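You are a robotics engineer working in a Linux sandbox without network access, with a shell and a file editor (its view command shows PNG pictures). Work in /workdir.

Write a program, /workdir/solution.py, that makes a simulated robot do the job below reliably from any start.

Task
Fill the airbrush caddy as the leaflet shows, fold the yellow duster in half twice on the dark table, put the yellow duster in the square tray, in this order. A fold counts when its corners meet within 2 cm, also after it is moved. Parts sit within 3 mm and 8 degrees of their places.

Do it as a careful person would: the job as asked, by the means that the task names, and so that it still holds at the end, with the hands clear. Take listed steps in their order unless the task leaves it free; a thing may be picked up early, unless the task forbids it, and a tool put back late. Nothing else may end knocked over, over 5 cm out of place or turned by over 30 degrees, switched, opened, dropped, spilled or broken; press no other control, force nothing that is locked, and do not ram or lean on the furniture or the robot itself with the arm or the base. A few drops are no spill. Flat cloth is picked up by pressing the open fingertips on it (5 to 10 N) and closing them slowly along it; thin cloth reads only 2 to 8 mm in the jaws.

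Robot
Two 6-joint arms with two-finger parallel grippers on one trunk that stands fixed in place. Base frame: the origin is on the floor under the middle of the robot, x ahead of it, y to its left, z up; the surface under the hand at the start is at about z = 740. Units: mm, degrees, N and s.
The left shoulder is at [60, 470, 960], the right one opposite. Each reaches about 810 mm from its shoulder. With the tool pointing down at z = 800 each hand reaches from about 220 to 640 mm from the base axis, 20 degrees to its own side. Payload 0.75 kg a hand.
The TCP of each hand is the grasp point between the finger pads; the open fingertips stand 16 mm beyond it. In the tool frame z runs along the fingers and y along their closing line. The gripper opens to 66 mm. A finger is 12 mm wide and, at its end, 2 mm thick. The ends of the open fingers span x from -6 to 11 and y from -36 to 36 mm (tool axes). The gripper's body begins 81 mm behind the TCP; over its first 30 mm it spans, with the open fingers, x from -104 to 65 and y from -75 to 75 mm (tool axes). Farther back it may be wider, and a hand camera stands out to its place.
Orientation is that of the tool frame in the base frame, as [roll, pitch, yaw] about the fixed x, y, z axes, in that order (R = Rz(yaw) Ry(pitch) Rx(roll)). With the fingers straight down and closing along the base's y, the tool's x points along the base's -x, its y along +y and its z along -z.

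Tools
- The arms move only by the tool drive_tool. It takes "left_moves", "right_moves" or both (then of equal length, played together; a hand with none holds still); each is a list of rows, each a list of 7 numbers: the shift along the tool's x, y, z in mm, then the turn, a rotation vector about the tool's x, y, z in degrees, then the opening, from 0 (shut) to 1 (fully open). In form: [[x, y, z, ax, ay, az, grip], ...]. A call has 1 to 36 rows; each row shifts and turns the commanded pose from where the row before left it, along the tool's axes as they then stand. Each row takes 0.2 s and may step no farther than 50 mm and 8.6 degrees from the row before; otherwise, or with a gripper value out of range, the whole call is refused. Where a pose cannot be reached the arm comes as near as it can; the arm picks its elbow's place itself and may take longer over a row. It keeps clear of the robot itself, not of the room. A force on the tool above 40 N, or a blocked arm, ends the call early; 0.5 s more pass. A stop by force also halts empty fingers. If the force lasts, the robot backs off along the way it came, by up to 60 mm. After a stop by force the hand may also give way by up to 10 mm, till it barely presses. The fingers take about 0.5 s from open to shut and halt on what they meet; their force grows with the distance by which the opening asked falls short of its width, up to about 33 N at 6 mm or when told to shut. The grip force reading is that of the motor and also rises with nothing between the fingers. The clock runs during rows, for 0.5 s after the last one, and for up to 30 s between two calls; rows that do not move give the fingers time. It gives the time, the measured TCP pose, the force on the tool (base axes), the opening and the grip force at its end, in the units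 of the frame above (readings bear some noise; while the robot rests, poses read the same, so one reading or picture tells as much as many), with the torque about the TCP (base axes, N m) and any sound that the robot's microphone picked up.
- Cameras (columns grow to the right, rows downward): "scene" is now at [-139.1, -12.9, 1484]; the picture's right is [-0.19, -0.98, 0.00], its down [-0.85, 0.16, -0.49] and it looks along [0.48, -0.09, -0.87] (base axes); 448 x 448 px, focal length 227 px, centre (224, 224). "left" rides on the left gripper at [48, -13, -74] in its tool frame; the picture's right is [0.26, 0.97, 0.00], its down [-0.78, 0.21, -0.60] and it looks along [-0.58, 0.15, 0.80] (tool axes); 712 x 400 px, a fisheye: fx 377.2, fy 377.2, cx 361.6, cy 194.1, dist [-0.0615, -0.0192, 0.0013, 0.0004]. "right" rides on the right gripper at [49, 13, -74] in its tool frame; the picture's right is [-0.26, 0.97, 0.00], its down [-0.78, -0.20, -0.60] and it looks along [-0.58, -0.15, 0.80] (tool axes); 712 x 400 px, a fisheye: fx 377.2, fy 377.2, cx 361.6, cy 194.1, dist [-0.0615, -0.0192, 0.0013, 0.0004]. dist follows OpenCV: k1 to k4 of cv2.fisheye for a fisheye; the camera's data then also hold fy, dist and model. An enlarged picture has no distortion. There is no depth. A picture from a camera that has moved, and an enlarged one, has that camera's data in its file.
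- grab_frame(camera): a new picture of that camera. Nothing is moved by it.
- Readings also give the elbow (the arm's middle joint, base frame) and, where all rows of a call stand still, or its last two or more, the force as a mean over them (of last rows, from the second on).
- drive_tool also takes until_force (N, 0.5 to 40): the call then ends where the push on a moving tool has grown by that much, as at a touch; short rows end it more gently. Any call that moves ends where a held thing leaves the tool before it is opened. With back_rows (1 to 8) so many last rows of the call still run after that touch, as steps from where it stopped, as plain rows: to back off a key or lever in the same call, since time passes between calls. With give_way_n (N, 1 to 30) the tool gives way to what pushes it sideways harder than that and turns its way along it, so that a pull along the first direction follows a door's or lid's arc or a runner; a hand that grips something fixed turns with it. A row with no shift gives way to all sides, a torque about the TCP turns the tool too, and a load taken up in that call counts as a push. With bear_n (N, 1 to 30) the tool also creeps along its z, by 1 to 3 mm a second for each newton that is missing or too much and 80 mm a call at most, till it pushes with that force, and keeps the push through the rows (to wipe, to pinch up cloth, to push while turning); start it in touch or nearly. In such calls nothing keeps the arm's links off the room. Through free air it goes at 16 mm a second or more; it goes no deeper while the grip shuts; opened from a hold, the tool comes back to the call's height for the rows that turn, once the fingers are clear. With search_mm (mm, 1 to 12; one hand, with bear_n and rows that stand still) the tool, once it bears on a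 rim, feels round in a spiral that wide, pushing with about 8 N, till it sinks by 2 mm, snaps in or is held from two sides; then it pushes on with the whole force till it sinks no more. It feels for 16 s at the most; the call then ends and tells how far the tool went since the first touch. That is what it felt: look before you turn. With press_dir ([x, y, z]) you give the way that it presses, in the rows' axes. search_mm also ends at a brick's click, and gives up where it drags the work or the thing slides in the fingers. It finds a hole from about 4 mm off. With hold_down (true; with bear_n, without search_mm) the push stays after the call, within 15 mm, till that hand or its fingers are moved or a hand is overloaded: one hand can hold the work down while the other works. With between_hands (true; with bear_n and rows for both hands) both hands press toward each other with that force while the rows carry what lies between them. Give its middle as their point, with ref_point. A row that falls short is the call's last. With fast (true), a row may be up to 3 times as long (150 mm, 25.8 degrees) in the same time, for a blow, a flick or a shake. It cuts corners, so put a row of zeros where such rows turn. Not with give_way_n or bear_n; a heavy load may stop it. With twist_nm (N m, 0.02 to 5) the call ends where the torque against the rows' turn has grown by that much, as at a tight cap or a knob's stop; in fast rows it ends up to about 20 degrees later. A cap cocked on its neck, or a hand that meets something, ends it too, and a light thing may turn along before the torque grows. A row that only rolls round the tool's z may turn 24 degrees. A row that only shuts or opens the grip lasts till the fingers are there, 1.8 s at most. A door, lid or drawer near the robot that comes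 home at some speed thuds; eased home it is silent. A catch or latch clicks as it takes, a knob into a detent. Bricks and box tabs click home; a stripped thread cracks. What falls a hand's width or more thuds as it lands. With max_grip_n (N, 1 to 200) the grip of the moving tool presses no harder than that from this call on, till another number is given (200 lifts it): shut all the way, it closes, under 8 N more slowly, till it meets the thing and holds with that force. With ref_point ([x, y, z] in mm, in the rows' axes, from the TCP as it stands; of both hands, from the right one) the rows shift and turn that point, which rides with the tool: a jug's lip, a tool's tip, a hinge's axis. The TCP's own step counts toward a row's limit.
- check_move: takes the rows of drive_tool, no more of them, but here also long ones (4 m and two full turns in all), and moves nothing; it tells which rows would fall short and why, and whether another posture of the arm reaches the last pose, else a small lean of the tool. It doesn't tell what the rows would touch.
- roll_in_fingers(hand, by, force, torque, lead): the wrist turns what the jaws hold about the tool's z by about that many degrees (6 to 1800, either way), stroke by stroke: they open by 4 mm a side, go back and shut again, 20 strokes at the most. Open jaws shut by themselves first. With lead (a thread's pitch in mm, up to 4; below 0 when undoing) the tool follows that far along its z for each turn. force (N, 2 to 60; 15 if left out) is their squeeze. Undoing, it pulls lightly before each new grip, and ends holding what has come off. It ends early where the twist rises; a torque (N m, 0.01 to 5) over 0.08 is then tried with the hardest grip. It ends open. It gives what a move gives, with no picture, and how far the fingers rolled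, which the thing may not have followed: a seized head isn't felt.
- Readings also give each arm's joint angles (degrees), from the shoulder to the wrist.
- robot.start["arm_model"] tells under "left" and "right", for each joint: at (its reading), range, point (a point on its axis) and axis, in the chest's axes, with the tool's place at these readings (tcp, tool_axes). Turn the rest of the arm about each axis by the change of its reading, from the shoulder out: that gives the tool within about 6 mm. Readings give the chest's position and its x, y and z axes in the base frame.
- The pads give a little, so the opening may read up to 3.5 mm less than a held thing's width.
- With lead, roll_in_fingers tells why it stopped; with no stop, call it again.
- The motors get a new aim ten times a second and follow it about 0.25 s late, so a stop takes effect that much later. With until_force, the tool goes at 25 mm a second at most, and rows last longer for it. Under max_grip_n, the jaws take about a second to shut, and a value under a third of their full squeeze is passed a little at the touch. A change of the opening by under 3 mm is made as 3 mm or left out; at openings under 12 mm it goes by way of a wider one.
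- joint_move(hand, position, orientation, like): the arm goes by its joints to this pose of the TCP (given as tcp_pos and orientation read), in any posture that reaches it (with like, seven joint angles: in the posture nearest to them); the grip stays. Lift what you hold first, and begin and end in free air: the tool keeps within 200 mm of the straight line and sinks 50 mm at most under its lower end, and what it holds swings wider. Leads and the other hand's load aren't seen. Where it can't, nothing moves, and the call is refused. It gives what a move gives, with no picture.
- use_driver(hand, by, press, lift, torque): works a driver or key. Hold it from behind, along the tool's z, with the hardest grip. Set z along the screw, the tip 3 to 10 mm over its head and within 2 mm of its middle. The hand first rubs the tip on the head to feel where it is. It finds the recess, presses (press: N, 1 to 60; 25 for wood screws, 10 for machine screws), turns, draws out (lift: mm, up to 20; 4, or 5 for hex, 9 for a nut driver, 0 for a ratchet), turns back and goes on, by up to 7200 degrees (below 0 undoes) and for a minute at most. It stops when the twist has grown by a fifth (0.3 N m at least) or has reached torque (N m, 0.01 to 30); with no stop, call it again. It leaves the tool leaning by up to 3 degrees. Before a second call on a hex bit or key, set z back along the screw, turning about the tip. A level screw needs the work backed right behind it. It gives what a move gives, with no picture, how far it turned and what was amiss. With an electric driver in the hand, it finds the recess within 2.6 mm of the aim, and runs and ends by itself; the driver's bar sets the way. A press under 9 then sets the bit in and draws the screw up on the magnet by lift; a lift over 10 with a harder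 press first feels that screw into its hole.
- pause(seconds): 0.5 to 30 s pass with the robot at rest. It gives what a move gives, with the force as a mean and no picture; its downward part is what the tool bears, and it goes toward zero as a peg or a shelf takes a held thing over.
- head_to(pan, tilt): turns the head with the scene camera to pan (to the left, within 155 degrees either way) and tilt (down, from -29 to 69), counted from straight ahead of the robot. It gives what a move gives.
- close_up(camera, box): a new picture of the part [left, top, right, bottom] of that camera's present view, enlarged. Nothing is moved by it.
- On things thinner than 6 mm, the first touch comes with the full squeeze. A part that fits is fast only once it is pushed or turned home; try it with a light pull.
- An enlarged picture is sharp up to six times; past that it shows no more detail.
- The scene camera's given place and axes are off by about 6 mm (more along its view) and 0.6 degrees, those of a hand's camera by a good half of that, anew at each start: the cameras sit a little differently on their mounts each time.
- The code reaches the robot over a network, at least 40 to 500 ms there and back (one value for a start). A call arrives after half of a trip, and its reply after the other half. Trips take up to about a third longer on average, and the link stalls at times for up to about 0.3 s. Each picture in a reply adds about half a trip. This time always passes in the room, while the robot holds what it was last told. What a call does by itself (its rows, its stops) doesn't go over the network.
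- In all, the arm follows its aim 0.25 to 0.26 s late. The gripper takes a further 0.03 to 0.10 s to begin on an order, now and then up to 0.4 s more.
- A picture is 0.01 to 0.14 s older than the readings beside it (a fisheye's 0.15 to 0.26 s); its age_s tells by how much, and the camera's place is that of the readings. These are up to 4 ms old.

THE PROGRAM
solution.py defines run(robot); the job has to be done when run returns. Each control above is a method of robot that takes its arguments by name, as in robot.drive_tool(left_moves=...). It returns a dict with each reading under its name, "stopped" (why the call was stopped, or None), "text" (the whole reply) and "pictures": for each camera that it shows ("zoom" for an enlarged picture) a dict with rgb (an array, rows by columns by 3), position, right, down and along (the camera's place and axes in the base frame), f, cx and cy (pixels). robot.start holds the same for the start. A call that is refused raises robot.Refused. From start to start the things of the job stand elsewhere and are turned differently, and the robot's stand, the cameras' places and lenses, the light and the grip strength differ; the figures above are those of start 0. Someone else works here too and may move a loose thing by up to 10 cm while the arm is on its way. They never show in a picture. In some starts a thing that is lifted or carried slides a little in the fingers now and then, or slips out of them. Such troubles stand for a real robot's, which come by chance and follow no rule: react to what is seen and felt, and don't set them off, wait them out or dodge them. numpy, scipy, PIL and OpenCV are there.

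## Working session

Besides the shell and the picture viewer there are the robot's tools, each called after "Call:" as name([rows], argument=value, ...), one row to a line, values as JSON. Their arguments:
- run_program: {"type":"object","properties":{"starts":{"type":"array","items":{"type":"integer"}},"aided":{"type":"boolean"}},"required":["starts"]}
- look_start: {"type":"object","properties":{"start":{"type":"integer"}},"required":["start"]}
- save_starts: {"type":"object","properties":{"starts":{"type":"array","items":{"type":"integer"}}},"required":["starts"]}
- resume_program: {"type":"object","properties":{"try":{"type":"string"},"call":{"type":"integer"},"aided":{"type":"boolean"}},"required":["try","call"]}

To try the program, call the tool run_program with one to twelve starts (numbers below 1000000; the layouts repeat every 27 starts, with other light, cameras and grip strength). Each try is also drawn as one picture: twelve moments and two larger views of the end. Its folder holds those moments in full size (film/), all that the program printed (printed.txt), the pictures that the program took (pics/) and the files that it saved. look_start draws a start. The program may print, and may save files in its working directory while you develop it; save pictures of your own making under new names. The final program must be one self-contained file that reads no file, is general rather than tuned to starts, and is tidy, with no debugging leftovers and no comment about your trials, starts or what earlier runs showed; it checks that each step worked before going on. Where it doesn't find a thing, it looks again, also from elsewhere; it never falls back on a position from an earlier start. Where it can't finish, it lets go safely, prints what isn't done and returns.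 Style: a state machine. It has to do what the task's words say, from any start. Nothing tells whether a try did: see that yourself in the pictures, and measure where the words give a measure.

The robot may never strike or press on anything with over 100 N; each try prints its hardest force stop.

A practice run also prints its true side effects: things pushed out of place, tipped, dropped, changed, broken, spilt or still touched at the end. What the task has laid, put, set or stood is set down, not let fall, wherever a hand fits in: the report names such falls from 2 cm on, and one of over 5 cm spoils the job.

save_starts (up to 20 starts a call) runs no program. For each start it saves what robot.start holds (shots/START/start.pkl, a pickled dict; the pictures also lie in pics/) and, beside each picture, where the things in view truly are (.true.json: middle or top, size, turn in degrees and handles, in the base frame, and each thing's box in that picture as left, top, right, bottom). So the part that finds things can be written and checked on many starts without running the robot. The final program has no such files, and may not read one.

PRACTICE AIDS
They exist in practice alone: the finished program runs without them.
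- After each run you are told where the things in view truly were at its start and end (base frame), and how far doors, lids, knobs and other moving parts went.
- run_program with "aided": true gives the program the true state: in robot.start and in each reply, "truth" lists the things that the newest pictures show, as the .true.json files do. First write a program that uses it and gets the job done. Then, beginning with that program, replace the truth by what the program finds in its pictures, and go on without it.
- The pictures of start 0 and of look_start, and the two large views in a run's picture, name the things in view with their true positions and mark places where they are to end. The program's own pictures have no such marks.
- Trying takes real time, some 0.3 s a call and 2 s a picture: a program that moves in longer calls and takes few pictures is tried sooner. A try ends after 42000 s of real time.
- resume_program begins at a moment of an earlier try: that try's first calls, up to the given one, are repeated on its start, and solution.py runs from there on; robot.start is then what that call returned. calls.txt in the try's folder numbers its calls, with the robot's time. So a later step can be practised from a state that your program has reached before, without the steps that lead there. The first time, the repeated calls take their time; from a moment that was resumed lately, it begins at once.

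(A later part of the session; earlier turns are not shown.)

```bash
cd /workdir/dev; cat ov.py; cat an10.py; for d in ../runs/028*; do echo $d $(ls $d/ov | grep c_ | sed 's/^[0-9]*_[0-9]*_c_//; s/.jpg//' | tr '\n' ' ' | cut -c1-600); done
```

```text
import sys,glob,cv2,numpy as np
# usage: ov.py size run:pattern ...
size=int(sys.argv[1]); ims=[]
for a in sys.argv[2:]:
    r,pats=a.split(':')
    for p in pats.split(','):
        for f in sorted(glob.glob(f'/workdir/runs/{r}/ov/*{p}*.jpg')): ims.append(cv2.resize(cv2.imread(f),(size,size),interpolation=cv2.INTER_AREA))
cols=min(len(ims),2000//size); ims+=[ims[0]*0]*(-len(ims)%cols)
cv2.imwrite('/workdir/dev/a.png',np.vstack([np.hstack(ims[i:i+cols]) for i in range(0,len(ims),cols)]))
from an9 import *
for d in runs(sys.argv[1]):
    R=recs(d)
    if not R: print(d,'none'); continue
    P=R[0]['P']; L=open(d+'/notes.txt').read().split('\n')
    print('==',d.split('start')[1],*[f'{k}={P[k]}' for k in sys.argv[3].split(',') if k],[l.split('] ',1)[1][8:60] for l in L if 'TROUBLE' in l or 'CRASH' in l])
    for r in R:
        c=r['c']
        if c is None or not re.match(sys.argv[2],r['tag']): continue
        if r['tag'][0] in '1h': print('  ',r['tag'].ljust(11),'bot y',v(c[[1,0],1]),'near',v(c[2]-c[1]),'far',v(c[3]-c[0]),'tipz',v(r['tips'][:,2]-740),np.round(r['jaws'],1).tolist() if max(r['jaws'])<20 else '')
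        else: print('  ',r['tag'].ljust(11),v(c[0]),*[v(c[k]-c[0]) for k in(3,2,1)],'ALL',round(np.linalg.norm(c[:,None]-c,axis=-1).max()),np.round(r['jaws'],1).tolist() if min(r['jaws'])<20 else '')
../runs/028_start1965 flat 1_edge 1_edge 1_before 1_held 1_held 1_turned 1_half_down 1_corner 1_corner 1_corner 1_corner 1_at_66 1_at_40 1_corner 1_corner 1_laid 1_laid 1_opened 1_opened half 2_edge 2_edge 2_before half 2_edge 2_edge 2_before 2_held 2_held half 2_edge 2_edge 2_before 2_held 2_held half 2_edge 2_edge 2_before 2_held 2_held half 2_edge 2_edge 2_before
../runs/028_start1971 flat flat flat flat flat
../runs/028_start2009 flat 1_edge 1_edge 1_before 1_held 1_held 1_turned 1_half_down 1_corner 1_corner 1_corner 1_corner 1_at_66 1_at_40 1_corner 1_corner 1_laid 1_laid 1_opened 1_opened half 2_edge 2_edge 2_before 2_held 2_held 2_under 2_taken 2_taken 2_taken 2_opened 2_opened half 2_edge 2_edge 2_before 2_held 2_held 2_under 2_taken 2_taken 2_taken 2_opened 2_opened half 2_edge 2_edge 2_before 2_held 2_held 2_under 2_taken 2_taken 2_taken 2_risen 2_half_down 2_corner 2_corner 2_corner 2_corner 2_at_66 2_at_40 2_corner 2_corner 2_laid 2_laid 2_opened 2_opened quarter 3_edge 3_before 3_held 3_swung 3_over_tray 3_la
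../runs/028_start2051 flat 1_edge 1_edge 1_before 1_held 1_held 1_turned 1_half_down 1_corner 1_corner 1_corner 1_corner 1_at_66 1_at_40 1_corner 1_corner 1_laid 1_laid 1_opened 1_opened half 2_edge 2_edge 2_before 2_held 2_held 2_under 2_taken 2_taken 2_taken 2_risen 2_half_down 2_corner 2_corner 2_corner 2_corner 2_at_66 2_at_40 2_corner 2_corner 2_laid 2_laid 2_opened 2_opened quarter 3_edge 3_before 3_held 3_swung 3_over_tray 3_laid 3_opened stowed
../runs/028_start2057 flat 1_edge 1_edge 1_before 1_held 1_held 1_turned 1_half_down 1_corner 1_corner 1_corner 1_corner 1_at_66 1_at_40 1_corner 1_corner 1_laid 1_laid 1_opened 1_opened half 2_edge 2_edge 2_before 2_held 2_held 2_under 2_taken 2_taken 2_taken 2_risen 2_half_down 2_corner 2_corner 2_corner 2_corner 2_at_66 2_at_40 2_corner 2_corner 2_laid 2_laid 2_opened 2_opened rumpled
../runs/028_start2086 flat 1_edge 1_edge 1_before 1_held 1_held 1_turned 1_half_down 1_corner 1_corner 1_corner 1_corner 1_at_66 1_at_40 1_corner 1_corner 1_laid 1_laid 1_opened 1_opened half 2_edge 2_edge 2_before 2_held 2_held 2_under 2_taken 2_taken 2_taken 2_risen 2_half_down 2_corner 2_corner 2_corner 2_corner 2_at_66 2_at_40 2_corner 2_corner 2_laid 2_laid 2_opened 2_opened rumpled
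../runs/028_start2114 flat 1_edge 1_edge 1_before 1_held 1_held 1_turned 1_half_down 1_corner 1_corner 1_corner 1_corner 1_at_66 1_at_40 1_corner 1_corner 1_laid 1_laid 1_opened 1_opened half 2_edge 2_edge 2_before 2_held 2_held 2_under 2_taken 2_taken 2_taken 2_risen 2_half_down 2_corner 2_corner 2_corner 2_corner 2_at_66 2_at_40 2_corner 2_corner 2_laid 2_laid 2_opened 2_opened rumpled
../runs/028_start2145 flat 1_edge 1_edge 1_before 1_held 1_held 1_turned 1_half_down 1_corner 1_corner 1_corner 1_corner 1_at_66 1_at_40 1_corner 1_corner 1_laid 1_laid 1_opened 1_opened half 2_edge 2_edge 2_before 2_held 2_held 2_under 2_taken 2_taken 2_taken 2_risen 2_half_down 2_corner 2_corner 2_corner 2_corner 2_at_66 2_at_40 2_corner 2_corner 2_laid 2_laid 2_opened 2_opened rumpled
../runs/028_start2176 flat 1_edge 1_edge 1_before 1_held 1_held 1_turned 1_half_down 1_corner 1_corner 1_corner 1_corner 1_at_66 1_at_40 1_corner 1_corner 1_laid 1_laid 1_opened 1_opened half 2_edge 2_edge 2_before 2_held 2_held 2_under 2_taken 2_taken 2_taken 2_opened 2_opened half 2_edge 2_edge 2_before 2_held 2_held 2_under 2_taken 2_taken 2_taken 2_opened 2_opened half 2_edge 2_edge 2_before 2_held 2_held 2_under 2_taken 2_taken 2_taken 2_risen 2_half_down 2_corner 2_corner 2_corner 2_corner 2_at_66 2_at_40 2_corner 2_corner 2_laid 2_laid 2_opened 2_opened quarter 3_edge 3_before 3_held 3_swung 3_over_tray 3_la
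../runs/028_start2205 flat 1_edge 1_edge 1_before 1_held 1_held 1_turned 1_half_down 1_corner 1_corner 1_corner 1_corner 1_at_66 1_at_40 1_corner 1_corner 1_laid 1_laid 1_opened 1_opened half 2_edge 2_edge 2_before 2_held 2_held 2_under 2_taken 2_taken 2_taken 2_risen 2_half_down 2_corner 2_corner 2_corner 2_corner 2_at_66 2_at_40 2_corner 2_corner 2_laid 2_laid 2_opened 2_opened rumpled
../runs/028_start2237 flat 1_edge 1_edge 1_before 1_held 1_held 1_turned 1_half_down 1_corner 1_corner 1_corner 1_corner 1_at_66 1_at_40 1_corner 1_corner 1_laid 1_laid 1_opened 1_opened half 2_edge 2_edge 2_before 2_held 2_held 2_under 2_taken 2_taken 2_taken 2_risen 2_half_down 2_corner 2_corner 2_corner 2_corner 2_at_66 2_at_40 2_corner 2_corner 2_laid 2_laid 2_opened 2_opened rumpled
../runs/028_start2266 flat 1_edge 1_edge 1_before 1_held 1_held 1_turned 1_half_down 1_corner 1_corner 1_corner 1_corner 1_at_66 1_at_40 1_corner 1_corner 1_laid 1_laid 1_opened 1_opened half 2_edge 2_edge 2_before 2_held 2_held 2_under 2_taken 2_taken 2_taken 2_risen 2_half_down 2_corner 2_corner 2_corner 2_corner 2_at_66 2_at_40 2_corner 2_corner 2_laid 2_laid 2_opened 2_opened quarter 3_edge 3_before 3_held 3_swung 3_over_tray 3_laid 3_opened stowed
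```

```bash
cd /workdir/dev; python an10.py 028 '^(flat|half|quarter|rumpled|stowed|2 .*|1 laid|1 opened)$' drop opening leans drag 2>&1 | cut -c1-220 | head -150
```

```text
== 1965 drop=(0, 6, 12, 0, 0) ['fold_again a pose is out of reach', 'fold_again the duster is not in the fingers', 'fold_again the duster is not in the fingers', 'fold_again the duster is not in the fingers', 'fold_again
   flat        (559,-269,741) (-263,7,0) (-259,267,0) (4,260,0) ALL 372 
   1 laid      bot y (-154,-157) near (13,9,4) far (9,29,9) tipz (10,10) [2.0, 2.2]
   1 opened    bot y (-154,-156) near (19,-16,0) far (10,19,4) tipz (28,27) 
   half        bot y (-154,-156) near (19,-16,0) far (10,19,4) tipz (299,301) 
   2 before    (536,-156,741) (10,19,4) (-241,-14,0) (-260,2,0) ALL 271 
   half        bot y (-153,-156) near (19,-20,0) far (10,19,4) tipz (296,296) 
   2 before    (536,-156,741) (10,19,4) (-241,-17,0) (-260,3,0) ALL 271 
   2 held      (533,-152,741) (9,18,3) (-245,0,0) (-260,20,0) ALL 269 [2.6, 0.0]
   half        bot y (-142,-152) near (18,-21,0) far (9,17,3) tipz (296,296) 
   2 before    (533,-152,741) (9,17,3) (-243,-11,0) (-261,10,0) ALL 270 
   2 held      (528,-149,741) (4,10,3) (-251,6,0) (-259,26,0) ALL 264 [3.1, 0.0]
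   half        bot y (-142,-149) near (10,-17,1) far (4,10,3) tipz (296,294) 
   2 before    (528,-149,741) (4,10,3) (-251,-10,1) (-261,7,0) ALL 265 
   2 held      (524,-154,741) (0,4,3) (-257,12,1) (-257,28,0) ALL 259 [2.0, 0.0]
   half        bot y (-130,-154) near (2,-18,0) far (0,4,3) tipz (294,294) 
   2 before    (524,-154,741) (0,4,3) (-256,6,0) (-258,24,0) ALL 259 
== 1971 drop=(0, 12, 20, 0, 0) ["fold_once the duster's corner is not seen", "fold_once the duster's corner is not seen", "fold_once the duster's corner is not seen", "fold_once the duster's corner is not seen", "fold_on
   flat        (557,-306,741) (-263,7,0) (-259,267,0) (4,260,0) ALL 372 
   flat        (557,-306,741) (-263,7,0) (-259,267,0) (4,260,0) ALL 372 
   flat        (557,-306,741) (-263,7,0) (-259,267,0) (4,260,0) ALL 372 
   flat        (557,-306,741) (-263,7,0) (-259,267,0) (4,260,0) ALL 372 
   flat        (557,-306,741) (-263,7,0) (-259,267,0) (4,260,0) ALL 372 
== 2009 drop=(0, 20, 6, 0, 0) ['fold_again only one layer is in the fingers', 'fold_again only one layer is in the fingers']
   flat        (656,-157,741) (-263,7,0) (-259,267,0) (4,260,0) ALL 372 
   1 laid      bot y (-155,-152) near (1,36,23) far (-6,32,24) tipz (23,23) [2.3, 2.0]
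   1 opened    bot y (-155,-152) near (0,12,2) far (-6,10,4) tipz (51,41) 
   half        bot y (-155,-152) near (0,12,2) far (-6,10,4) tipz (301,304) 
   2 before    (632,-152,741) (-6,10,4) (-260,9,2) (-260,-3,0) ALL 260 
   2 held      (632,-152,741) (-6,10,4) (-243,5,14) (-256,3,0) ALL 256 [1.9, 0.8]
   2 taken     (632,-152,741) (-6,10,4) (-234,5,40) (-258,9,0) ALL 258 [1.9, 0.7]
   2 taken     (632,-152,741) (-6,10,4) (-233,5,40) (-258,9,0) ALL 258 [1.9, 0.7]
   2 opened    (628,-145,741) (-7,10,4) (-259,-3,2) (-259,-4,0) ALL 259 
   half        bot y (-149,-145) near (0,1,2) far (-7,10,4) tipz (298,297) 
   2 before    (628,-145,741) (-7,10,4) (-259,-3,2) (-259,-4,0) ALL 259 
   2 held      (629,-152,741) (-6,10,4) (-238,3,14) (-254,3,0) ALL 254 [1.9, 2.0]
   2 taken     (629,-152,741) (-6,10,4) (-228,5,37) (-257,10,0) ALL 257 [1.9, 2.0]
   2 taken     (629,-152,741) (-6,10,4) (-228,5,37) (-257,10,0) ALL 257 [1.9, 2.0]
   2 opened    (626,-153,741) (-8,8,4) (-260,6,1) (-257,3,0) ALL 260 
   half        bot y (-150,-153) near (-3,3,1) far (-8,8,4) tipz (299,297) 
   2 before    (626,-153,741) (-8,8,4) (-260,6,1) (-257,3,0) ALL 260 
   2 held      (628,-159,741) (-8,8,4) (-240,14,18) (-239,13,16) ALL 241 [1.9, 3.8]
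   2 taken     (626,-161,741) (-7,8,4) (-228,16,39) (-227,14,37) ALL 232 [1.9, 2.6]
   2 taken     (626,-161,741) (-7,8,4) (-228,16,39) (-227,14,37) ALL 232 [1.9, 2.6]
   2 risen     (369,-174,755) (4,15,9) (-10,55,236) (-9,54,233) ALL 243 [1.9, 2.6]
   2 half down (385,-139,741) (31,-4,9) (157,21,114) (157,20,112) ALL 195 [1.9, 2.6]
   2 at 66     (385,-139,741) (31,-4,9) (88,19,74) (89,17,72) ALL 117 [1.9, 2.6]
   2 at 40     (385,-139,741) (31,-4,9) (63,19,49) (64,18,47) ALL 82 [1.9, 2.6]
   2 laid      (388,-142,741) (30,-4,8) (42,21,16) (43,19,14) ALL 50 [1.9, 2.6]
   2 opened    (387,-142,741) (31,-3,8) (26,22,11) (28,21,3) ALL 36 
   quarter     (387,-142,741) (31,-3,8) (26,22,11) (28,21,3) ALL 36 
   stowed      (448,-206,746) (1,-28,4) (26,-27,9) (24,-24,2) ALL 39 
== 2051 drop=(0, 6, 12, 0, 0) []
   flat        (661,-239,741) (-263,8,0) (-259,268,0) (4,260,0) ALL 373 
   1 laid      bot y (-167,-160) near (-1,35,6) far (-8,29,9) tipz (9,7) [1.8, 1.8]
   1 opened    bot y (-158,-161) near (2,19,2) far (-6,21,2) tipz (36,25) 
   half        bot y (-158,-161) near (2,19,2) far (-6,21,2) tipz (299,302) 
   2 before    (629,-161,741) (-6,21,2) (-258,22,2) (-260,3,0) ALL 260 
   2 held      (632,-166,741) (-6,21,2) (-235,37,37) (-232,12,19) ALL 241 [1.6, 2.8]
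   2 taken     (632,-166,741) (-6,21,2) (-222,41,61) (-221,13,41) ALL 234 [1.6, 2.8]
   2 taken     (632,-166,741) (-6,21,2) (-222,41,61) (-221,13,41) ALL 234 [1.6, 2.8]
   2 risen     (351,-159,753) (9,18,3) (7,70,248) (5,40,231) ALL 258 [1.6, 2.8]
   2 half down (388,-140,744) (16,30,4) (168,48,117) (167,17,101) ALL 210 [1.6, 2.8]
   2 at 66     (388,-140,744) (16,30,4) (111,46,89) (108,17,73) ALL 150 [1.6, 2.8]
   2 at 40     (388,-140,744) (16,30,4) (86,47,64) (83,17,47) ALL 117 [1.6, 2.8]
   2 laid      (388,-141,744) (16,31,4) (67,47,35) (64,18,19) ALL 89 [1.6, 2.8]
   2 opened    (388,-141,749) (16,31,-1) (48,36,14) (48,17,10) ALL 62 
   quarter     (388,-141,749) (16,31,-1) (48,36,14) (48,17,10) ALL 62 
   stowed      (428,-275,749) (7,-14,-2) (40,-49,5) (20,-47,0) ALL 63 
== 2057 drop=(0, 12, 20, 0, 0) []
   flat        (652,-149,741) (-263,7,0) (-259,268,0) (4,261,0) ALL 373 
   1 laid      bot y (-143,-151) near (3,34,15) far (-2,31,18) tipz (17,16) [2.2, 2.2]
   1 opened    bot y (-142,-151) near (4,14,2) far (-3,21,5) tipz (40,25) 
   half        bot y (-142,-151) near (4,14,2) far (-3,21,5) tipz (301,303) 
   2 before    (623,-151,741) (-3,21,5) (-256,23,2) (-260,9,0) ALL 260 
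   2 held      (613,-159,741) (-6,15,4) (-215,33,18) (-217,28,26) ALL 220 [1.8, 2.2]
   2 taken     (613,-159,741) (-6,15,4) (-208,33,39) (-208,27,48) ALL 215 [1.7, 2.2]
   2 taken     (613,-159,741) (-6,15,4) (-208,33,39) (-208,28,48) ALL 215 [1.7, 2.2]
   2 risen     (357,-158,741) (-2,14,12) (-6,51,242) (-7,46,250) ALL 254 [1.7, 2.2]
   2 half down (364,-159,746) (13,8,6) (166,47,101) (166,42,110) ALL 204 [1.7, 2.2]
   2 at 66     (367,-161,745) (13,9,6) (105,50,71) (105,45,79) ALL 139 [1.7, 2.2]
   2 at 40     (367,-161,745) (13,9,6) (81,49,44) (81,44,52) ALL 106 [1.7, 2.2]
   2 laid      (367,-162,745) (13,10,6) (66,52,26) (66,47,34) ALL 88 [1.7, 2.2]
   2 opened    (367,-162,745) (13,10,6) (48,53,5) (47,47,4) ALL 72 
   rumpled     (367,-162,745) (13,10,6) (48,53,5) (47,47,4) ALL 72 
== 2086 drop=(0, 20, 6, 0, 0) []
   flat        (606,-215,741) (-263,7,0) (-259,267,0) (4,260,0) ALL 372 
   1 laid      bot y (-166,-163) near (2,39,25) far (-2,35,23) tipz (25,23) [2.5, 2.8]
   1 opened    bot y (-166,-163) near (1,9,2) far (-6,12,4) tipz (48,42) 
   half        bot y (-166,-163) near (1,9,2) far (-6,12,4) tipz (301,303) 
   2 before    (582,-163,741) (-6,12,4) (-259,6,2) (-260,-3,0) ALL 260 
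   2 held      (588,-163,741) (-8,10,4) (-238,11,20) (-239,2,28) ALL 241 [1.9, 2.2]
   2 taken     (589,-162,741) (-8,9,4) (-229,10,40) (-228,0,47) ALL 233 [1.9, 2.2]
   2 taken     (589,-162,741) (-8,9,4) (-229,10,40) (-228,0,47) ALL 233 [1.9, 2.2]
   2 risen     (331,-153,741) (-8,9,16) (-16,40,246) (-14,29,252) ALL 254 [1.9, 2.2]
   2 half down (335,-144,751) (20,8,5) (178,33,93) (179,22,99) ALL 206 [1.9, 2.2]
   2 at 66     (334,-144,750) (22,8,6) (122,32,65) (124,21,71) ALL 144 [1.9, 2.2]
   2 at 40     (334,-144,750) (22,7,6) (97,32,40) (99,20,46) ALL 111 [1.9, 2.2]
   2 laid      (333,-145,750) (22,7,5) (76,33,5) (78,20,10) ALL 83 [1.9, 2.2]
   2 opened    (333,-147,750) (21,9,6) (67,33,-3) (68,22,1) ALL 75 
   rumpled     (333,-147,750) (21,9,6) (67,33,-3) (68,22,1) ALL 75 
== 2114 drop=(0, 6, 12, 0, 0) []
   flat        (641,-112,741) (-263,7,0) (-259,267,0) (4,260,0) ALL 372 
   1 laid      bot y (-112,-103) near (-3,37,8) far (-6,28,12) tipz (9,9) [2.2, 2.6]
   1 opened    bot y (-111,-103) near (1,23,2) far (-6,22,3) tipz (24,26) 
   half        bot y (-111,-103) near (1,23,2) far (-6,22,3) tipz (302,300) 
   2 before    (620,-103,741) (-6,22,3) (-258,15,2) (-259,-8,0) ALL 259 
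   2 held      (605,-99,741) (-6,22,3) (-250,16,24) (-224,-9,18) ALL 252 [2.3, 2.2]
   2 taken     (605,-99,741) (-6,23,4) (-243,16,49) (-220,-8,35) ALL 248 [2.3, 2.2]
   2 taken     (605,-99,741) (-6,23,4) (-243,16,50) (-220,-8,35) ALL 249 [2.3, 2.2]
   2 risen     (356,-94,752) (12,60,-11) (-5,31,239) (-6,9,235) ALL 252 [2.3, 2.2]
   2 half down (371,-83,741) (24,37,0) (158,29,99) (154,1,104) ALL 189 [2.3, 2.2]
   2 at 66     (367,-81,741) (27,35,0) (104,26,55) (94,-3,71) ALL 120 [2.3, 2.2]
   2 at 40     (367,-81,741) (27,35,0) (82,25,33) (69,-4,47) ALL 92 [2.3, 2.2]
   2 laid      (366,-81,741) (27,35,0) (70,24,8) (52,-5,17) ALL 74 [2.3, 2.2]
   2 opened    (366,-81,741) (27,35,0) (65,27,2) (37,2,2) ALL 70 
   rumpled     (366,-81,741) (27,35,0) (65,27,2) (37,2,2) ALL 70 
== 2145 drop=(0, 12, 20, 0, 0) []
   flat        (548,-158,741) (-263,7,0) (-259,267,0) (4,260,0) ALL 372 
   1 laid      bot y (-151,-154) near (3,35,15) far (1,33,17) tipz (16,17) [2.0, 2.2]
   1 opened    bot y (-151,-154) near (3,14,2) far (-4,16,3) tipz (33,22) 
   half        bot y (-151,-154) near (3,14,2) far (-4,16,3) tipz (301,301) 
   2 before    (552,-154,741) (-4,16,3) (-257,17,2) (-260,3,0) ALL 260 
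   2 held      (541,-157,741) (-3,17,3) (-231,31,24) (-223,11,25) ALL 234 [2.0, 1.7]
   2 taken     (541,-157,741) (-2,17,3) (-222,30,50) (-213,11,44) ALL 230 [2.0, 1.7]
   2 taken     (541,-157,741) (-2,17,3) (-222,30,50) (-213,11,44) ALL 230 [2.0, 1.7]
   2 risen     (281,-144,753) (50,104,-12) (2,51,221) (-12,25,241) ALL 272 [2.0, 1.7]
   2 half down (321,-150,741) (40,104,0) (161,74,70) (150,29,122) ALL 196 [2.0, 1.7]
   2 at 66     (319,-150,741) (41,104,0) (119,87,27) (87,28,78) ALL 150 [2.0, 1.7]
   2 at 40     (318,-150,741) (42,105,0) (106,85,13) (62,28,54) ALL 136 [2.0, 1.7]
   2 laid      (318,-150,741) (42,105,0) (95,81,5) (45,28,32) ALL 125 [2.0, 1.7]
   2 opened    (317,-150,741) (43,105,0) (99,81,2) (30,28,7) ALL 128 
   rumpled     (317,-150,741) (43,105,0) (99,81,2) (30,28,7) ALL 128 
== 2176 drop=(0, 20, 6, 0, 0) ['fold_again only one layer is in the fingers', 'fold_again only one layer is in the fingers']
   flat        (612,-276,741) (-263,4,0) (-262,264,0) (0,260,0) ALL 372 
   1 laid      bot y (-164,-164) near (3,37,23) far (-2,36,23) tipz (24,22) [2.0, 2.3]
   1 opened    bot y (-165,-163) near (2,11,2) far (-6,12,3) tipz (47,18) 
   half        bot y (-165,-163) near (2,11,2) far (-6,12,3) tipz (301,298) 
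   2 before    (575,-163,741) (-6,12,3) (-258,9,2) (-260,-2,0) ALL 260 
   2 held      (574,-135,741) (-8,12,3) (-245,-20,30) (-256,-14,0) ALL 256 [3.0, 1.7]
   2 taken     (574,-135,741) (-8,12,3) (-235,-21,49) (-257,-9,0) ALL 257 [3.0, 1.7]
   2 taken     (574,-135,741) (-8,12,3) (-235,-21,49) (-257,-9,0) ALL 257 [3.0, 1.7]
   2 opened    (568,-134,741) (-7,11,3) (-259,-21,3) (-255,-19,0) ALL 260 
   half        bot y (-153,-134) near (-4,-2,3) far (-7,11,3) tipz (299,294) 
   2 before    (568,-134,741) (-7,11,3) (-259,-21,3) (-255,-19,0) ALL 260 
   2 held      (569,-121,741) (-8,12,3) (-237,-36,25) (-254,-26,3) ALL 255 [3.6, 1.7]
   2 taken     (568,-121,741) (-8,12,3) (-224,-35,48) (-259,-14,2) ALL 259 [3.6, 1.7]
   2 taken     (568,-121,741) (-8,12,3) (-224,-35,48) (-259,-14,2) ALL 259 [3.6, 1.7]
   2 opened    (561,-119,741) (-8,11,3) (-258,-37,0) (-258,-28,0) ALL 261 
   half        bot y (-147,-119) near (0,-9,0) far (-8,11,3) tipz (299,296) 
```

```bash
cd /workdir/dev; python ov.py 330 028_start2086:c_half,c_2_taken,c_2_risen,c_2_half_down,c_2_corner,c_2_at,c_2_laid,c_2_opened,c_rumpled; python an10.py 028 '^(half|quarter|rumpled|stowed|2 (taken|risen|half down|at 40|laid|opened))$' drop 2>&1 | cut -c1-200 | tail -36
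```

```text
   2 at 40     (322,-98,741) (30,1,13) (86,-15,69) (86,-6,56) ALL 111 [2.3, 2.3]
   2 laid      (321,-97,741) (30,-5,10) (67,-19,35) (66,-10,23) ALL 78 [2.3, 2.3]
   2 opened    (321,-97,741) (30,-5,9) (40,-18,14) (44,-12,11) ALL 47 
   quarter     (321,-97,741) (30,-5,9) (40,-18,14) (44,-12,11) ALL 47 
   stowed      (434,-312,745) (-10,-27,10) (-17,-46,13) (-15,-44,9) ALL 51 
== 2205 drop=(0, 6, 12, 0, 0) ['fill the fingers do not get round the nozzle pot']
   half        bot y (-108,-110) near (6,14,2) far (-2,19,2) tipz (300,302) 
   2 taken     (555,-104,741) (-2,20,3) (-237,1,38) (-237,-3,38) ALL 240 [2.6, 1.8]
   2 taken     (555,-104,741) (-2,20,3) (-237,1,38) (-237,-3,38) ALL 240 [2.6, 1.8]
   2 risen     (288,-72,741) (-4,-1,5) (-17,-5,240) (-17,-9,240) ALL 241 [2.6, 1.8]
   2 half down (294,-73,741) (24,-16,12) (180,-10,104) (180,-14,104) ALL 208 [2.6, 1.8]
   2 at 40     (294,-73,741) (24,-16,13) (96,-10,46) (96,-14,46) ALL 107 [2.6, 1.8]
   2 laid      (294,-73,741) (24,-16,13) (80,-7,21) (80,-11,21) ALL 83 [2.6, 1.8]
   2 opened    (294,-73,741) (24,-16,13) (58,-6,8) (62,-6,5) ALL 62 
   rumpled     (294,-73,741) (24,-16,13) (58,-6,8) (62,-6,5) ALL 62 
== 2237 drop=(0, 12, 20, 0, 0) ['fill the large colour cup is not where it was expect', 'fill the large colour cup is not where it was expect', 'fill the large colour cup is not where it was expect']
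   half        bot y (-164,-168) near (5,13,2) far (-3,16,3) tipz (302,303) 
   2 taken     (546,-170,741) (-3,15,3) (-214,40,47) (-218,20,37) ALL 223 [2.2, 1.8]
   2 taken     (546,-170,741) (-3,15,3) (-214,40,47) (-217,20,37) ALL 223 [2.2, 1.8]
   2 risen     (295,-155,751) (57,114,-10) (-1,50,221) (-7,34,233) ALL 264 [2.2, 1.5]
   2 half down (309,-155,741) (88,151,1) (162,46,84) (158,29,102) ALL 190 [2.2, 1.5]
   2 at 40     (308,-154,741) (89,149,0) (91,50,27) (78,28,47) ALL 174 [2.4, 1.8]
   2 laid      (308,-154,741) (89,150,0) (80,49,10) (64,27,26) ALL 174 [2.4, 1.8]
   2 opened    (308,-154,741) (89,150,0) (85,58,2) (44,47,1) ALL 174 
   rumpled     (308,-154,741) (89,150,0) (85,58,2) (44,47,1) ALL 174 
== 2266 drop=(0, 20, 6, 0, 0) []
   half        bot y (-165,-168) near (7,9,2) far (1,21,3) tipz (301,299) 
   2 taken     (585,-150,741) (-2,20,3) (-228,-4,41) (-228,-9,43) ALL 232 [2.0, 2.0]
   2 taken     (585,-150,741) (-2,20,3) (-228,-4,41) (-228,-9,43) ALL 232 [2.0, 2.0]
   2 risen     (336,-124,741) (5,10,0) (-30,10,244) (-30,4,246) ALL 249 [2.0, 2.0]
   2 half down (340,-122,742) (13,4,0) (165,8,105) (165,3,107) ALL 197 [2.0, 2.0]
   2 at 40     (340,-122,742) (13,4,0) (85,8,50) (85,2,52) ALL 100 [2.0, 2.0]
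   2 laid      (340,-122,741) (13,4,1) (64,7,16) (64,1,18) ALL 66 [2.0, 2.0]
   2 opened    (342,-127,742) (14,4,0) (58,5,8) (54,2,9) ALL 59 
   quarter     (342,-127,742) (14,4,0) (58,5,8) (54,2,9) ALL 59 
   stowed      (409,-262,749) (8,-4,-3) (5,-60,4) (3,-54,5) ALL 60 
```

View /workdir/dev/a.png

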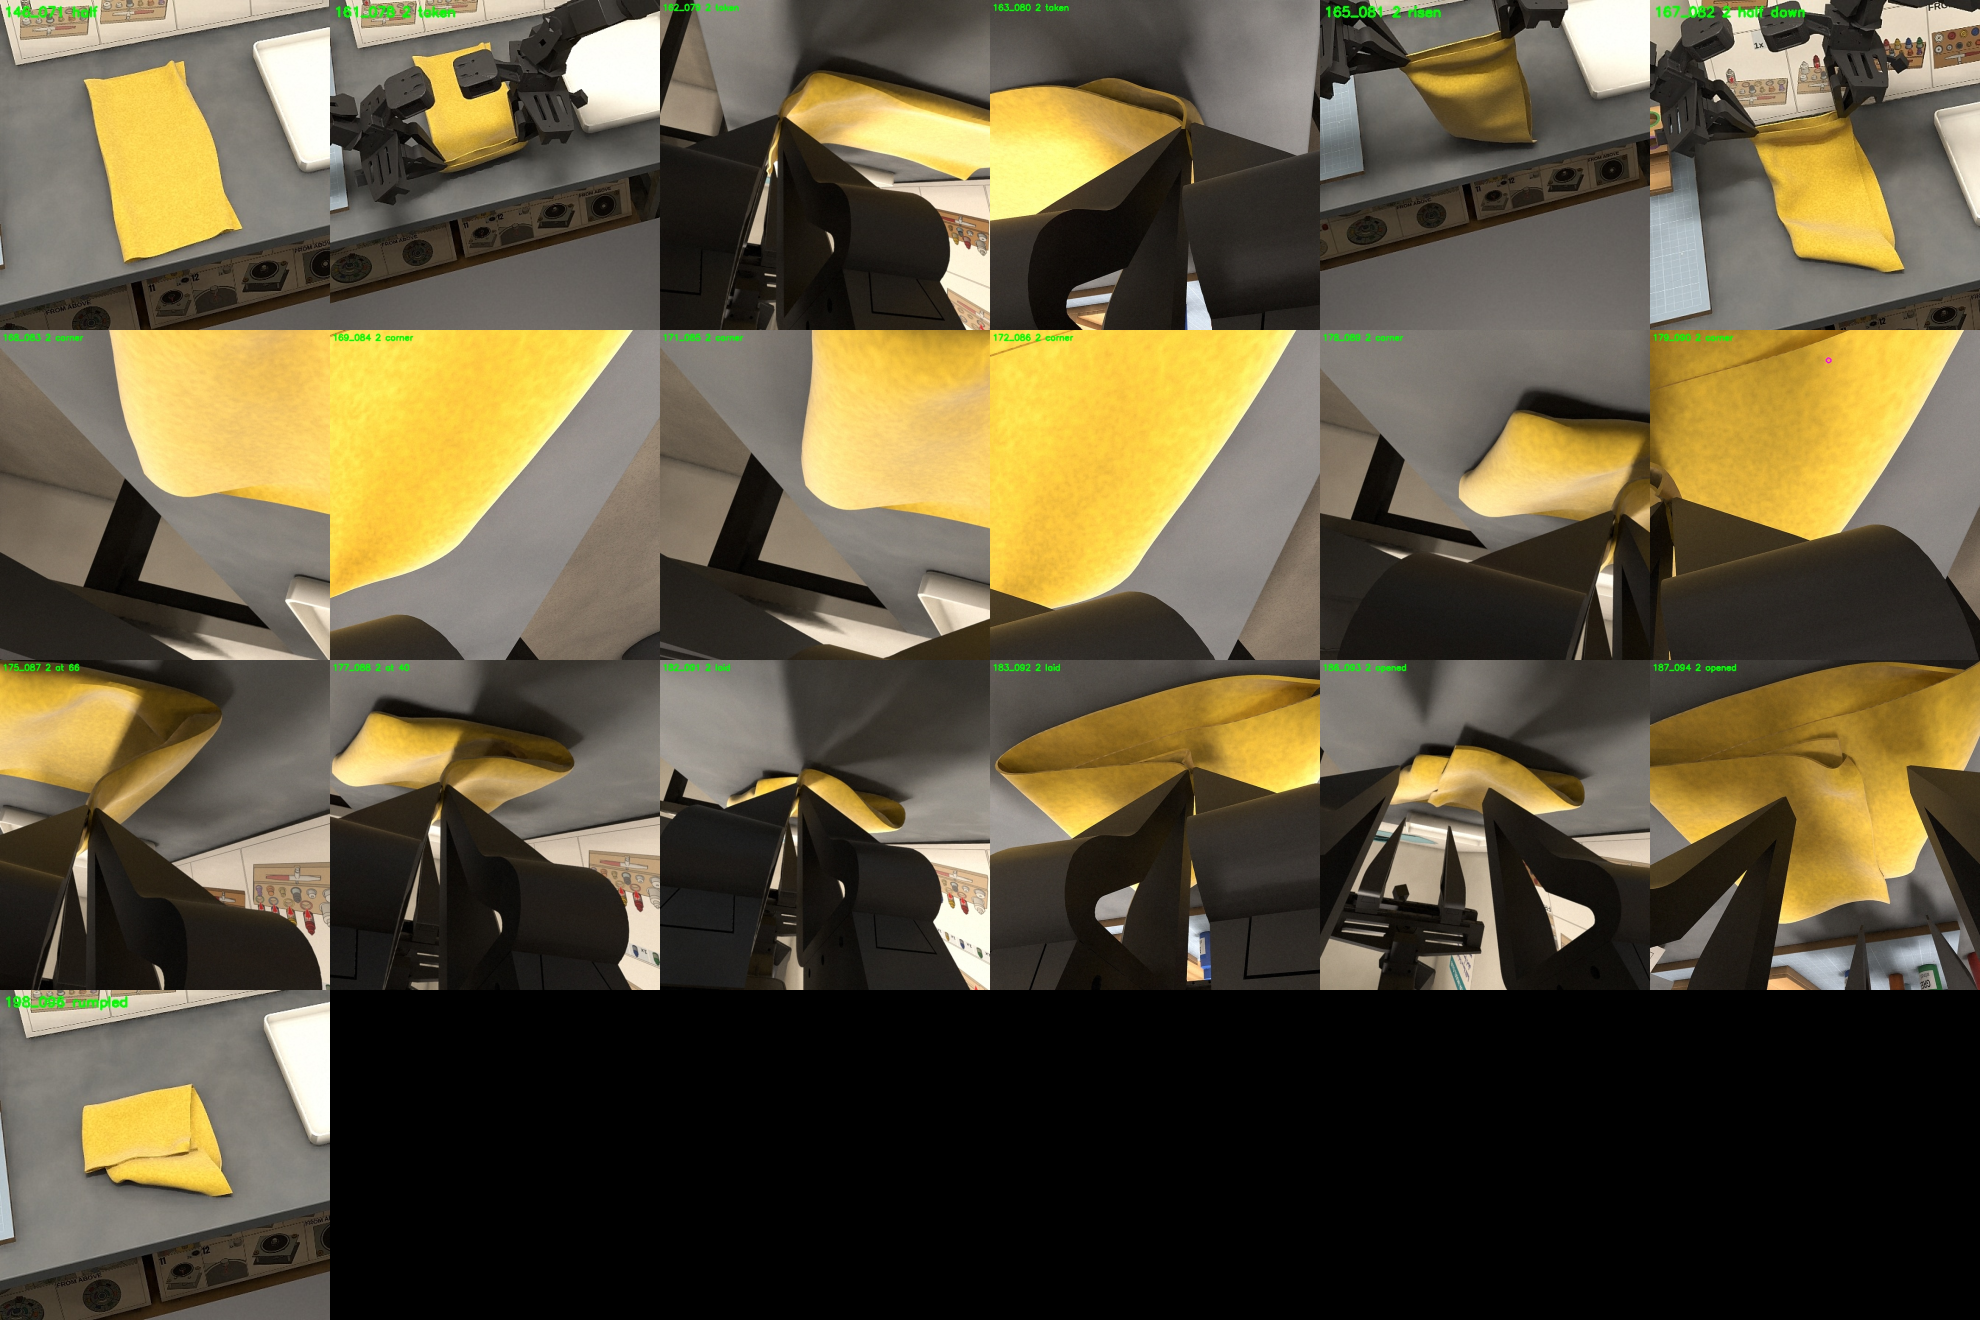

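```bash
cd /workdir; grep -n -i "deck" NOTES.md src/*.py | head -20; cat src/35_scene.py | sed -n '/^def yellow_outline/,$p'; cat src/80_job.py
```

```text
def yellow_outline(view, low, high, height):
    """The outline of the largest yellow patch in a rectangle at one height, and its area."""
    flat, covered = view.from_above(low, high, height, 1)
    image = tones(cv2.GaussianBlur(flat, (0, 0), 0.8)) - view.balance
    mask = cv2.morphologyEx(np.uint8(Colours(image).yellowness * covered > 0.5), cv2.MORPH_OPEN, np.ones((3, 3), np.uint8))
    # The sheen on a fold is paler than the rest.
    mask |= cv2.morphologyEx(mask, cv2.MORPH_CLOSE, np.ones((15, 15), np.uint8)) & (image[..., 2] > 0.22) & (image[..., 0] > -0.1)
    contours = cv2.findContours(mask, cv2.RETR_EXTERNAL, cv2.CHAIN_APPROX_NONE)[0]
    if not contours or max(map(cv2.contourArea, contours)) < 150:
        raise Trouble('the duster is not seen')
    contour = max(contours, key=cv2.contourArea)
    return np.c_[contour[:, 0, ::-1] + low, np.full(len(contour), height)], cv2.contourArea(contour)


def cloth_rim(view, near, reach=50):
    """The duster's outline round a place."""
    return yellow_outline(view, near[:2] - reach, near[:2] + reach, near[2])[0]


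def cloth_corner(view, near, outward, reach=50):
    """The duster's corner that points outward, sought round a place."""
    rim, outward = cloth_rim(view, near, reach), unit(outward)
    along = rim @ outward
    corner = rim[along > along.max() - 1].mean(0) + outward
    if abs(corner - near).max() > reach - 3 or not view.visible(corner + np.outer((2, 4), outward), []).all():
        raise Trouble("the duster's corner is not seen")
    return corner


class Cloth:
    """The duster's outline and corners as a view shows them, taken to lie at one height."""

    def __init__(self, view, height=TABLE_Z + 1):
        rim, self.area = yellow_outline(view, (150, -800), (850, 700), height)
        if self.area < 6000:
            raise Trouble('the duster is not seen')
        self.whole = view.covers(view.project(rim), 6).all()
        self.middle = rim.mean(0)
        self.outline = rim + unit(rim - self.middle) * 0.5
        self.heading = (cv2.minAreaRect(np.float32(rim[:, :2]))[2] + 45) % 90 - 45
        self.size = np.ptp(rim @ turn(Z * self.heading), axis=0)[:2]
        # Near right, far right, far left, near left.
        self.corners = np.array([self.outline[np.argmax(self.outline @ towards(self.heading + diagonal))]
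                                 for diagonal in (-135, -45, 45, 135)])

    @property
    def folds(self):
        """How many folds the outline's size tells of; None where it fits no number."""
        for folds, size in enumerate(((262, 262), (262, 132), (135, 135))):
            if abs(self.size - size).max() < 30 and self.area > 0.8 * self.size.prod():
                return folds
        return None

    def edge_near(self, point, outward):
        """Where a line through a point leaves the duster."""
        offsets = self.outline - point
        along = offsets @ outward
        return point + outward * along[norm(offsets - np.outer(along, outward)) < 5].max(initial=-99)

    def landmark(self):
        smooth = sum(np.roll(self.outline, k, 0) for k in range(-2, 3))[::4] / 5
        return Thing('duster', Flat(smooth - self.middle), pose(position=self.middle), spread([1.5, 1.5, 1], 0.3))


def find_tray(view):
    """The tray, as a light square on dark ground."""
    low, step, half = np.array([150, -800]), 4.0, 42
    flat, covered = view.from_above(low, (850, 700), TABLE_Z + 12, step)
    image = tones(flat) - view.balance
    light = np.clip(image[..., 0] - 2 * abs(image[..., 2] - 0.12) + 0.25, 0, 0.4) / 0.4
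    cells = np.dstack(np.meshgrid(*[np.arange(-half, half + 1) * step] * 2, [0], indexing='ij'))
    best = (-1, None)
    for heading in range(-45, 45, 5):
        out = abs(cells @ turn(Z * heading)).max(-1)
        inside, border = np.float32(out < 92), np.float32((out > 108) & (out < 120))
        score = (cv2.filter2D(np.float32(light * covered), -1, inside / inside.sum())
                 - cv2.filter2D(np.float32(np.where(covered, light, 0.7)), -1, border / border.sum()))
        cell = np.unravel_index(score.argmax(), score.shape)
        if score[cell] > best[0]:
            best = (score[cell], pose(turn(Z * heading), (*(low + np.array(cell) * step), TABLE_Z)))
    note('tray match', best[0], best[1][:3, 3])  # dev
    if best[0] < 0.5:
        raise Trouble('the tray is not seen')
    tray = Thing('tray', TRAY, best[1])
    found = search(tray, view, spread([4, 4, 0.3], [0.1, 0.1, 2]))
    return tray.at(found.T) if found.found > 0.5 else tray


# ----------------------------------------------------------------- the job

class Job:
    """The state machine. Each state is a method that gives the next state."""
    PARTS = ['airbrush', *KIT]
    WORK_AREA = [np.array([500, y, BOARD_Z]) for y in (130, -250, 480)]

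    def __init__(self, robot):
        self.link = Link(robot)
        self.head, self.arms = Head(self.link), [Arm(self.link, name) for name in ('left', 'right')]
        self.world = self.planner = self.view = None
        self.placed, self.failures, self.undone = [], Counter(), []

    def run(self, state):
        while state is not None:
            save_job(self, state.__name__)  # dev
            try:
                state = state()
            except Trouble as trouble:
                note('TROUBLE', state.__name__, trouble)  # dev
                state = self.after(trouble, state)
        if self.undone:
            print('Not done:', '; '.join(dict.fromkeys(self.undone)))

    @property
    def waiting(self):
        """The parts that still have to go in, in the leaflet's order."""
        return [name for name in self.PARTS if name not in self.placed and self.failures[name] < 7]

    def after(self, trouble, state):
        """Count a failure and choose the state that recovers from it."""
        if state == self.fill and self.waiting:
            self.failures[self.waiting[0]] += 1
            return self.free_hands
        self.failures[state.__name__] += 1
        if self.failures[state.__name__] < 5:
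            return self.free_hands if self.waiting else self.free_duster
        self.undone.append(str(trouble))
        return None if state == self.finish else self.finish

    def alone(self, arm):
        """Get one arm ready to work, with the other out of its way."""
        for other in self.arms:
            if other is not arm:
                park(self.world, other)
        if not arm.calibrated:
            calibrate(self.world, arm)
            if arm.side < 0 and self.world.duster is not None:
                calibrate_over_duster(self.world, arm)
        return arm

    def look_over(self, target):
        """A view of the scene camera with both hands out of it."""
        for arm in self.arms:
            park(self.world, arm)
        view = self.head.survey(target)
        balance(view, self.head.tones)
        return view

    def locate_caddy(self):
        for target in self.WORK_AREA:
            view = self.look_over(target)
            try:
                if self.world is not None and self.head.confirms(view, self.world):
                    return view
                caddy = self.head.level(view, find_caddy(view))
            except Trouble:
                continue
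            if self.world is None:
                self.world = World(caddy)
                self.planner = Planner(self.world, self.arms)
            self.world.set_caddy(caddy)
            for name in self.placed:
                self.world.parts[name] = self.world.parts[name].at(self.world.place(name))
            reference = board_tones(view, self.world)
            self.head.tones = view.balance = self.head.tones if reference is None else reference
            return view
        raise Trouble('the caddy is not found')

    def survey(self):
        """Find the caddy, the duster and every part that is not yet in its place."""
        view = self.locate_caddy()
        world = self.world
        try:
            world.duster = Cloth(view)
        except Trouble:
            world.duster = None
        loose = [name for name in self.PARTS if name not in self.placed]
        world.parts = {name: world.parts[name] for name in self.placed}
        for name in loose:
            part = Thing(name, shape_of(name), world.place(name))
            if self.failures[name] and merit_of(view, part, world.others() + [world.caddy]) > 0.85:
                world.parts[name] = part
        world.parts.update(Finder(view, world).find([name for name in loose if name not in world.parts]))
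        return self.seek if self.missing() else self.fill

    def missing(self):
        """The parts that are not found, or only faintly after a faint match has proved wrong."""
        parts, misled = self.world.parts, [name for name, _ in self.world.disproved]
        return [name for name in self.waiting if name not in parts or (name in misled and parts[name].merit < 0.85)]

    def seek(self):
        """Look for missing parts to both sides, then from above with a hand camera."""
        world, missing = self.world, self.missing()
        spots = carry(world.caddy.T, [(x, y, 0) for y in (0, -190, 190, -380) for x in (-190, -20)])
        for index, target in enumerate(self.WORK_AREA[1:] + list(spots)):
            if index < 2:
                view = self.look_over(target)
            else:
                arm = self.alone(self.arms[int(target[1] < -100)])
                hover(world, arm, target, 300)
                view = arm.look(frame_at(target, 130))
            for name, part in Finder(view, world).find(missing).items():
                if name not in world.parts or part.merit > world.parts[name].merit:
                    world.parts[name] = part
            missing = [name for name in missing if name not in world.parts or world.parts[name].merit < 0.8]
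            if not missing:
                break
        return self.fill

    def fill(self):
        """Take the next part one move nearer to its place."""
        if not self.waiting:
            return self.review
        name, world = self.waiting[0], self.world
        if name not in world.parts:
            raise Trouble(f'the {name} is not found')
        if not world.parts[name].plain or self.failures[name] >= 2:
            examine(world, self.alone(self.arms[int(world.parts[name].middle[1] < -120)]), name)
        move = self.planner.next_move(world.parts[name], self.failures[name])
        note('PLAN', name, move.arm.name, move.final, move.cost, move.width, move.pick[:3, 2], move.goal[:3, 3], move.arm.calibration.joints(move.pick), move.arm.calibration.joints(move.place))  # dev
        self.alone(move.arm)
        Handler(world, move).run()
        self.failures[name] += 0.5
        return self.recheck

    def tick_off(self, name):
        self.world.parts[name] = Thing(name, shape_of(name), self.world.place(name))
        self.placed.append(name)

    def recheck(self):
        """Tick the next part off if it was last seen in its place, or near it and a closer look shows it there."""
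        for name in self.waiting[:1]:
            part = self.world.parts.get(name)
            note('RESULT', name, part and np.array(self.world.error(part)), part and part.plain)  # dev
            if part is not None and self.world.error(part)[0] < 6:
                if (part.plain and self.world.fits(part)) or is_seated(self.world, self.alone(self.arms[0]), name):
                    self.tick_off(name)
        return self.fill

    def free_hands(self):
        """Put down what a hand still holds and draw it back."""
        for arm in self.arms:
            if arm.held is not None and arm.opening > 5:
                name = arm.held.name
                arm.move(clear_above(self.world, arm, arm.T, load_cloud(arm), least=5), pace=0.3, free=False)
                Handler(self.world, self.planner.rid(arm, self.failures[name] < 2.5 and not self.failures['free_hands'])).put()
            arm.held = None
            if not arm.parked and self.world is not None:
                withdraw(self.world, arm)
        self.failures['free_hands'] = 0
        if self.world is not None:
            self.recheck()
        return self.survey

    def review(self):
        """See that every part is still in its place, and give those that were left out a second round."""
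        view, world = self.locate_caddy(), self.world
        self.failures['review'] += 1
        if self.failures['review'] > 2:
            return self.see_duster
        for name in list(self.placed):
            merit = merit_of(view, world.parts[name], world.others(name) + [world.caddy])
            note('review', name, merit, np.array(world.parts[name].why))  # dev
            if merit < 0.72 and not is_seated(world, self.alone(self.arms[0]), name):
                self.placed.remove(name)
        for name in set(self.PARTS) - set(self.placed):
            self.failures[name] = min(self.failures[name], 3)
        return self.survey if self.waiting else self.see_duster

    def see_duster(self):
        """Find the duster and the tray, and tell by its outline what is to be done with it next."""
        world = self.world
        for shift in ((-130, -414, 0), (-130, -250, 0), (-100, -600, 0)):
            view = self.look_over(at_height(world.caddy.T[:3, 3] + shift, 0))
            try:
                world.duster = duster = Cloth(view)
                if world.tray is None or norm(duster.middle - world.tray.middle) > 90:
                    world.tray = find_tray(view)
            except Trouble:
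                continue
            seen(self, view)  # dev
            if duster.whole:
                break
        else:
            raise Trouble('the duster and the tray are not seen')
        if norm(duster.middle - world.tray.middle) < 45:
            return self.finish
        return {0: self.fold_once, 1: self.fold_again, 2: self.stow}.get(duster.folds, self.spread)

    def fold_once(self):
        for arm in self.arms[::-1]:
            if not arm.knows_duster:
                calibrate_over_duster(self.world, self.alone(arm))
        fold_once(self.world, *self.arms)
        return self.see_duster

    def fold_again(self):
        fold_again(self.world, *self.arms)
        return self.see_duster

    def stow(self):
        self.failures['stow'] += 1
        stow(self.world, *self.arms)
        return self.see_duster if self.failures['stow'] < 5 else self.finish

    def spread(self):
        self.undone.append('the duster is rumpled')
        return self.finish

    def free_duster(self):
        """Lower the duster where a hand still holds it, let go and draw back."""
        for arm in self.arms:
            if not arm.parked:
                if 0.4 < arm.opening < 15 and tips(arm)[2] > TABLE_Z + 30:
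                    arm.move(shifted(arm.T, Z * (TABLE_Z + 26 - tips(arm)[2])), pace=0.3, free=False)
        for arm in self.arms:
            if not arm.parked:
                arm.set_opening(44)
                withdraw(self.world, arm)
        return self.see_duster

    def finish(self):
        self.undone += [f'the {name} is not in the caddy' for name in self.PARTS if name not in self.placed]
        for arm in self.arms:
            if arm.held is None:
                park(self.world, arm)
        return None


def run(robot):
    job = Job(robot)
    job.run(job.survey)
```

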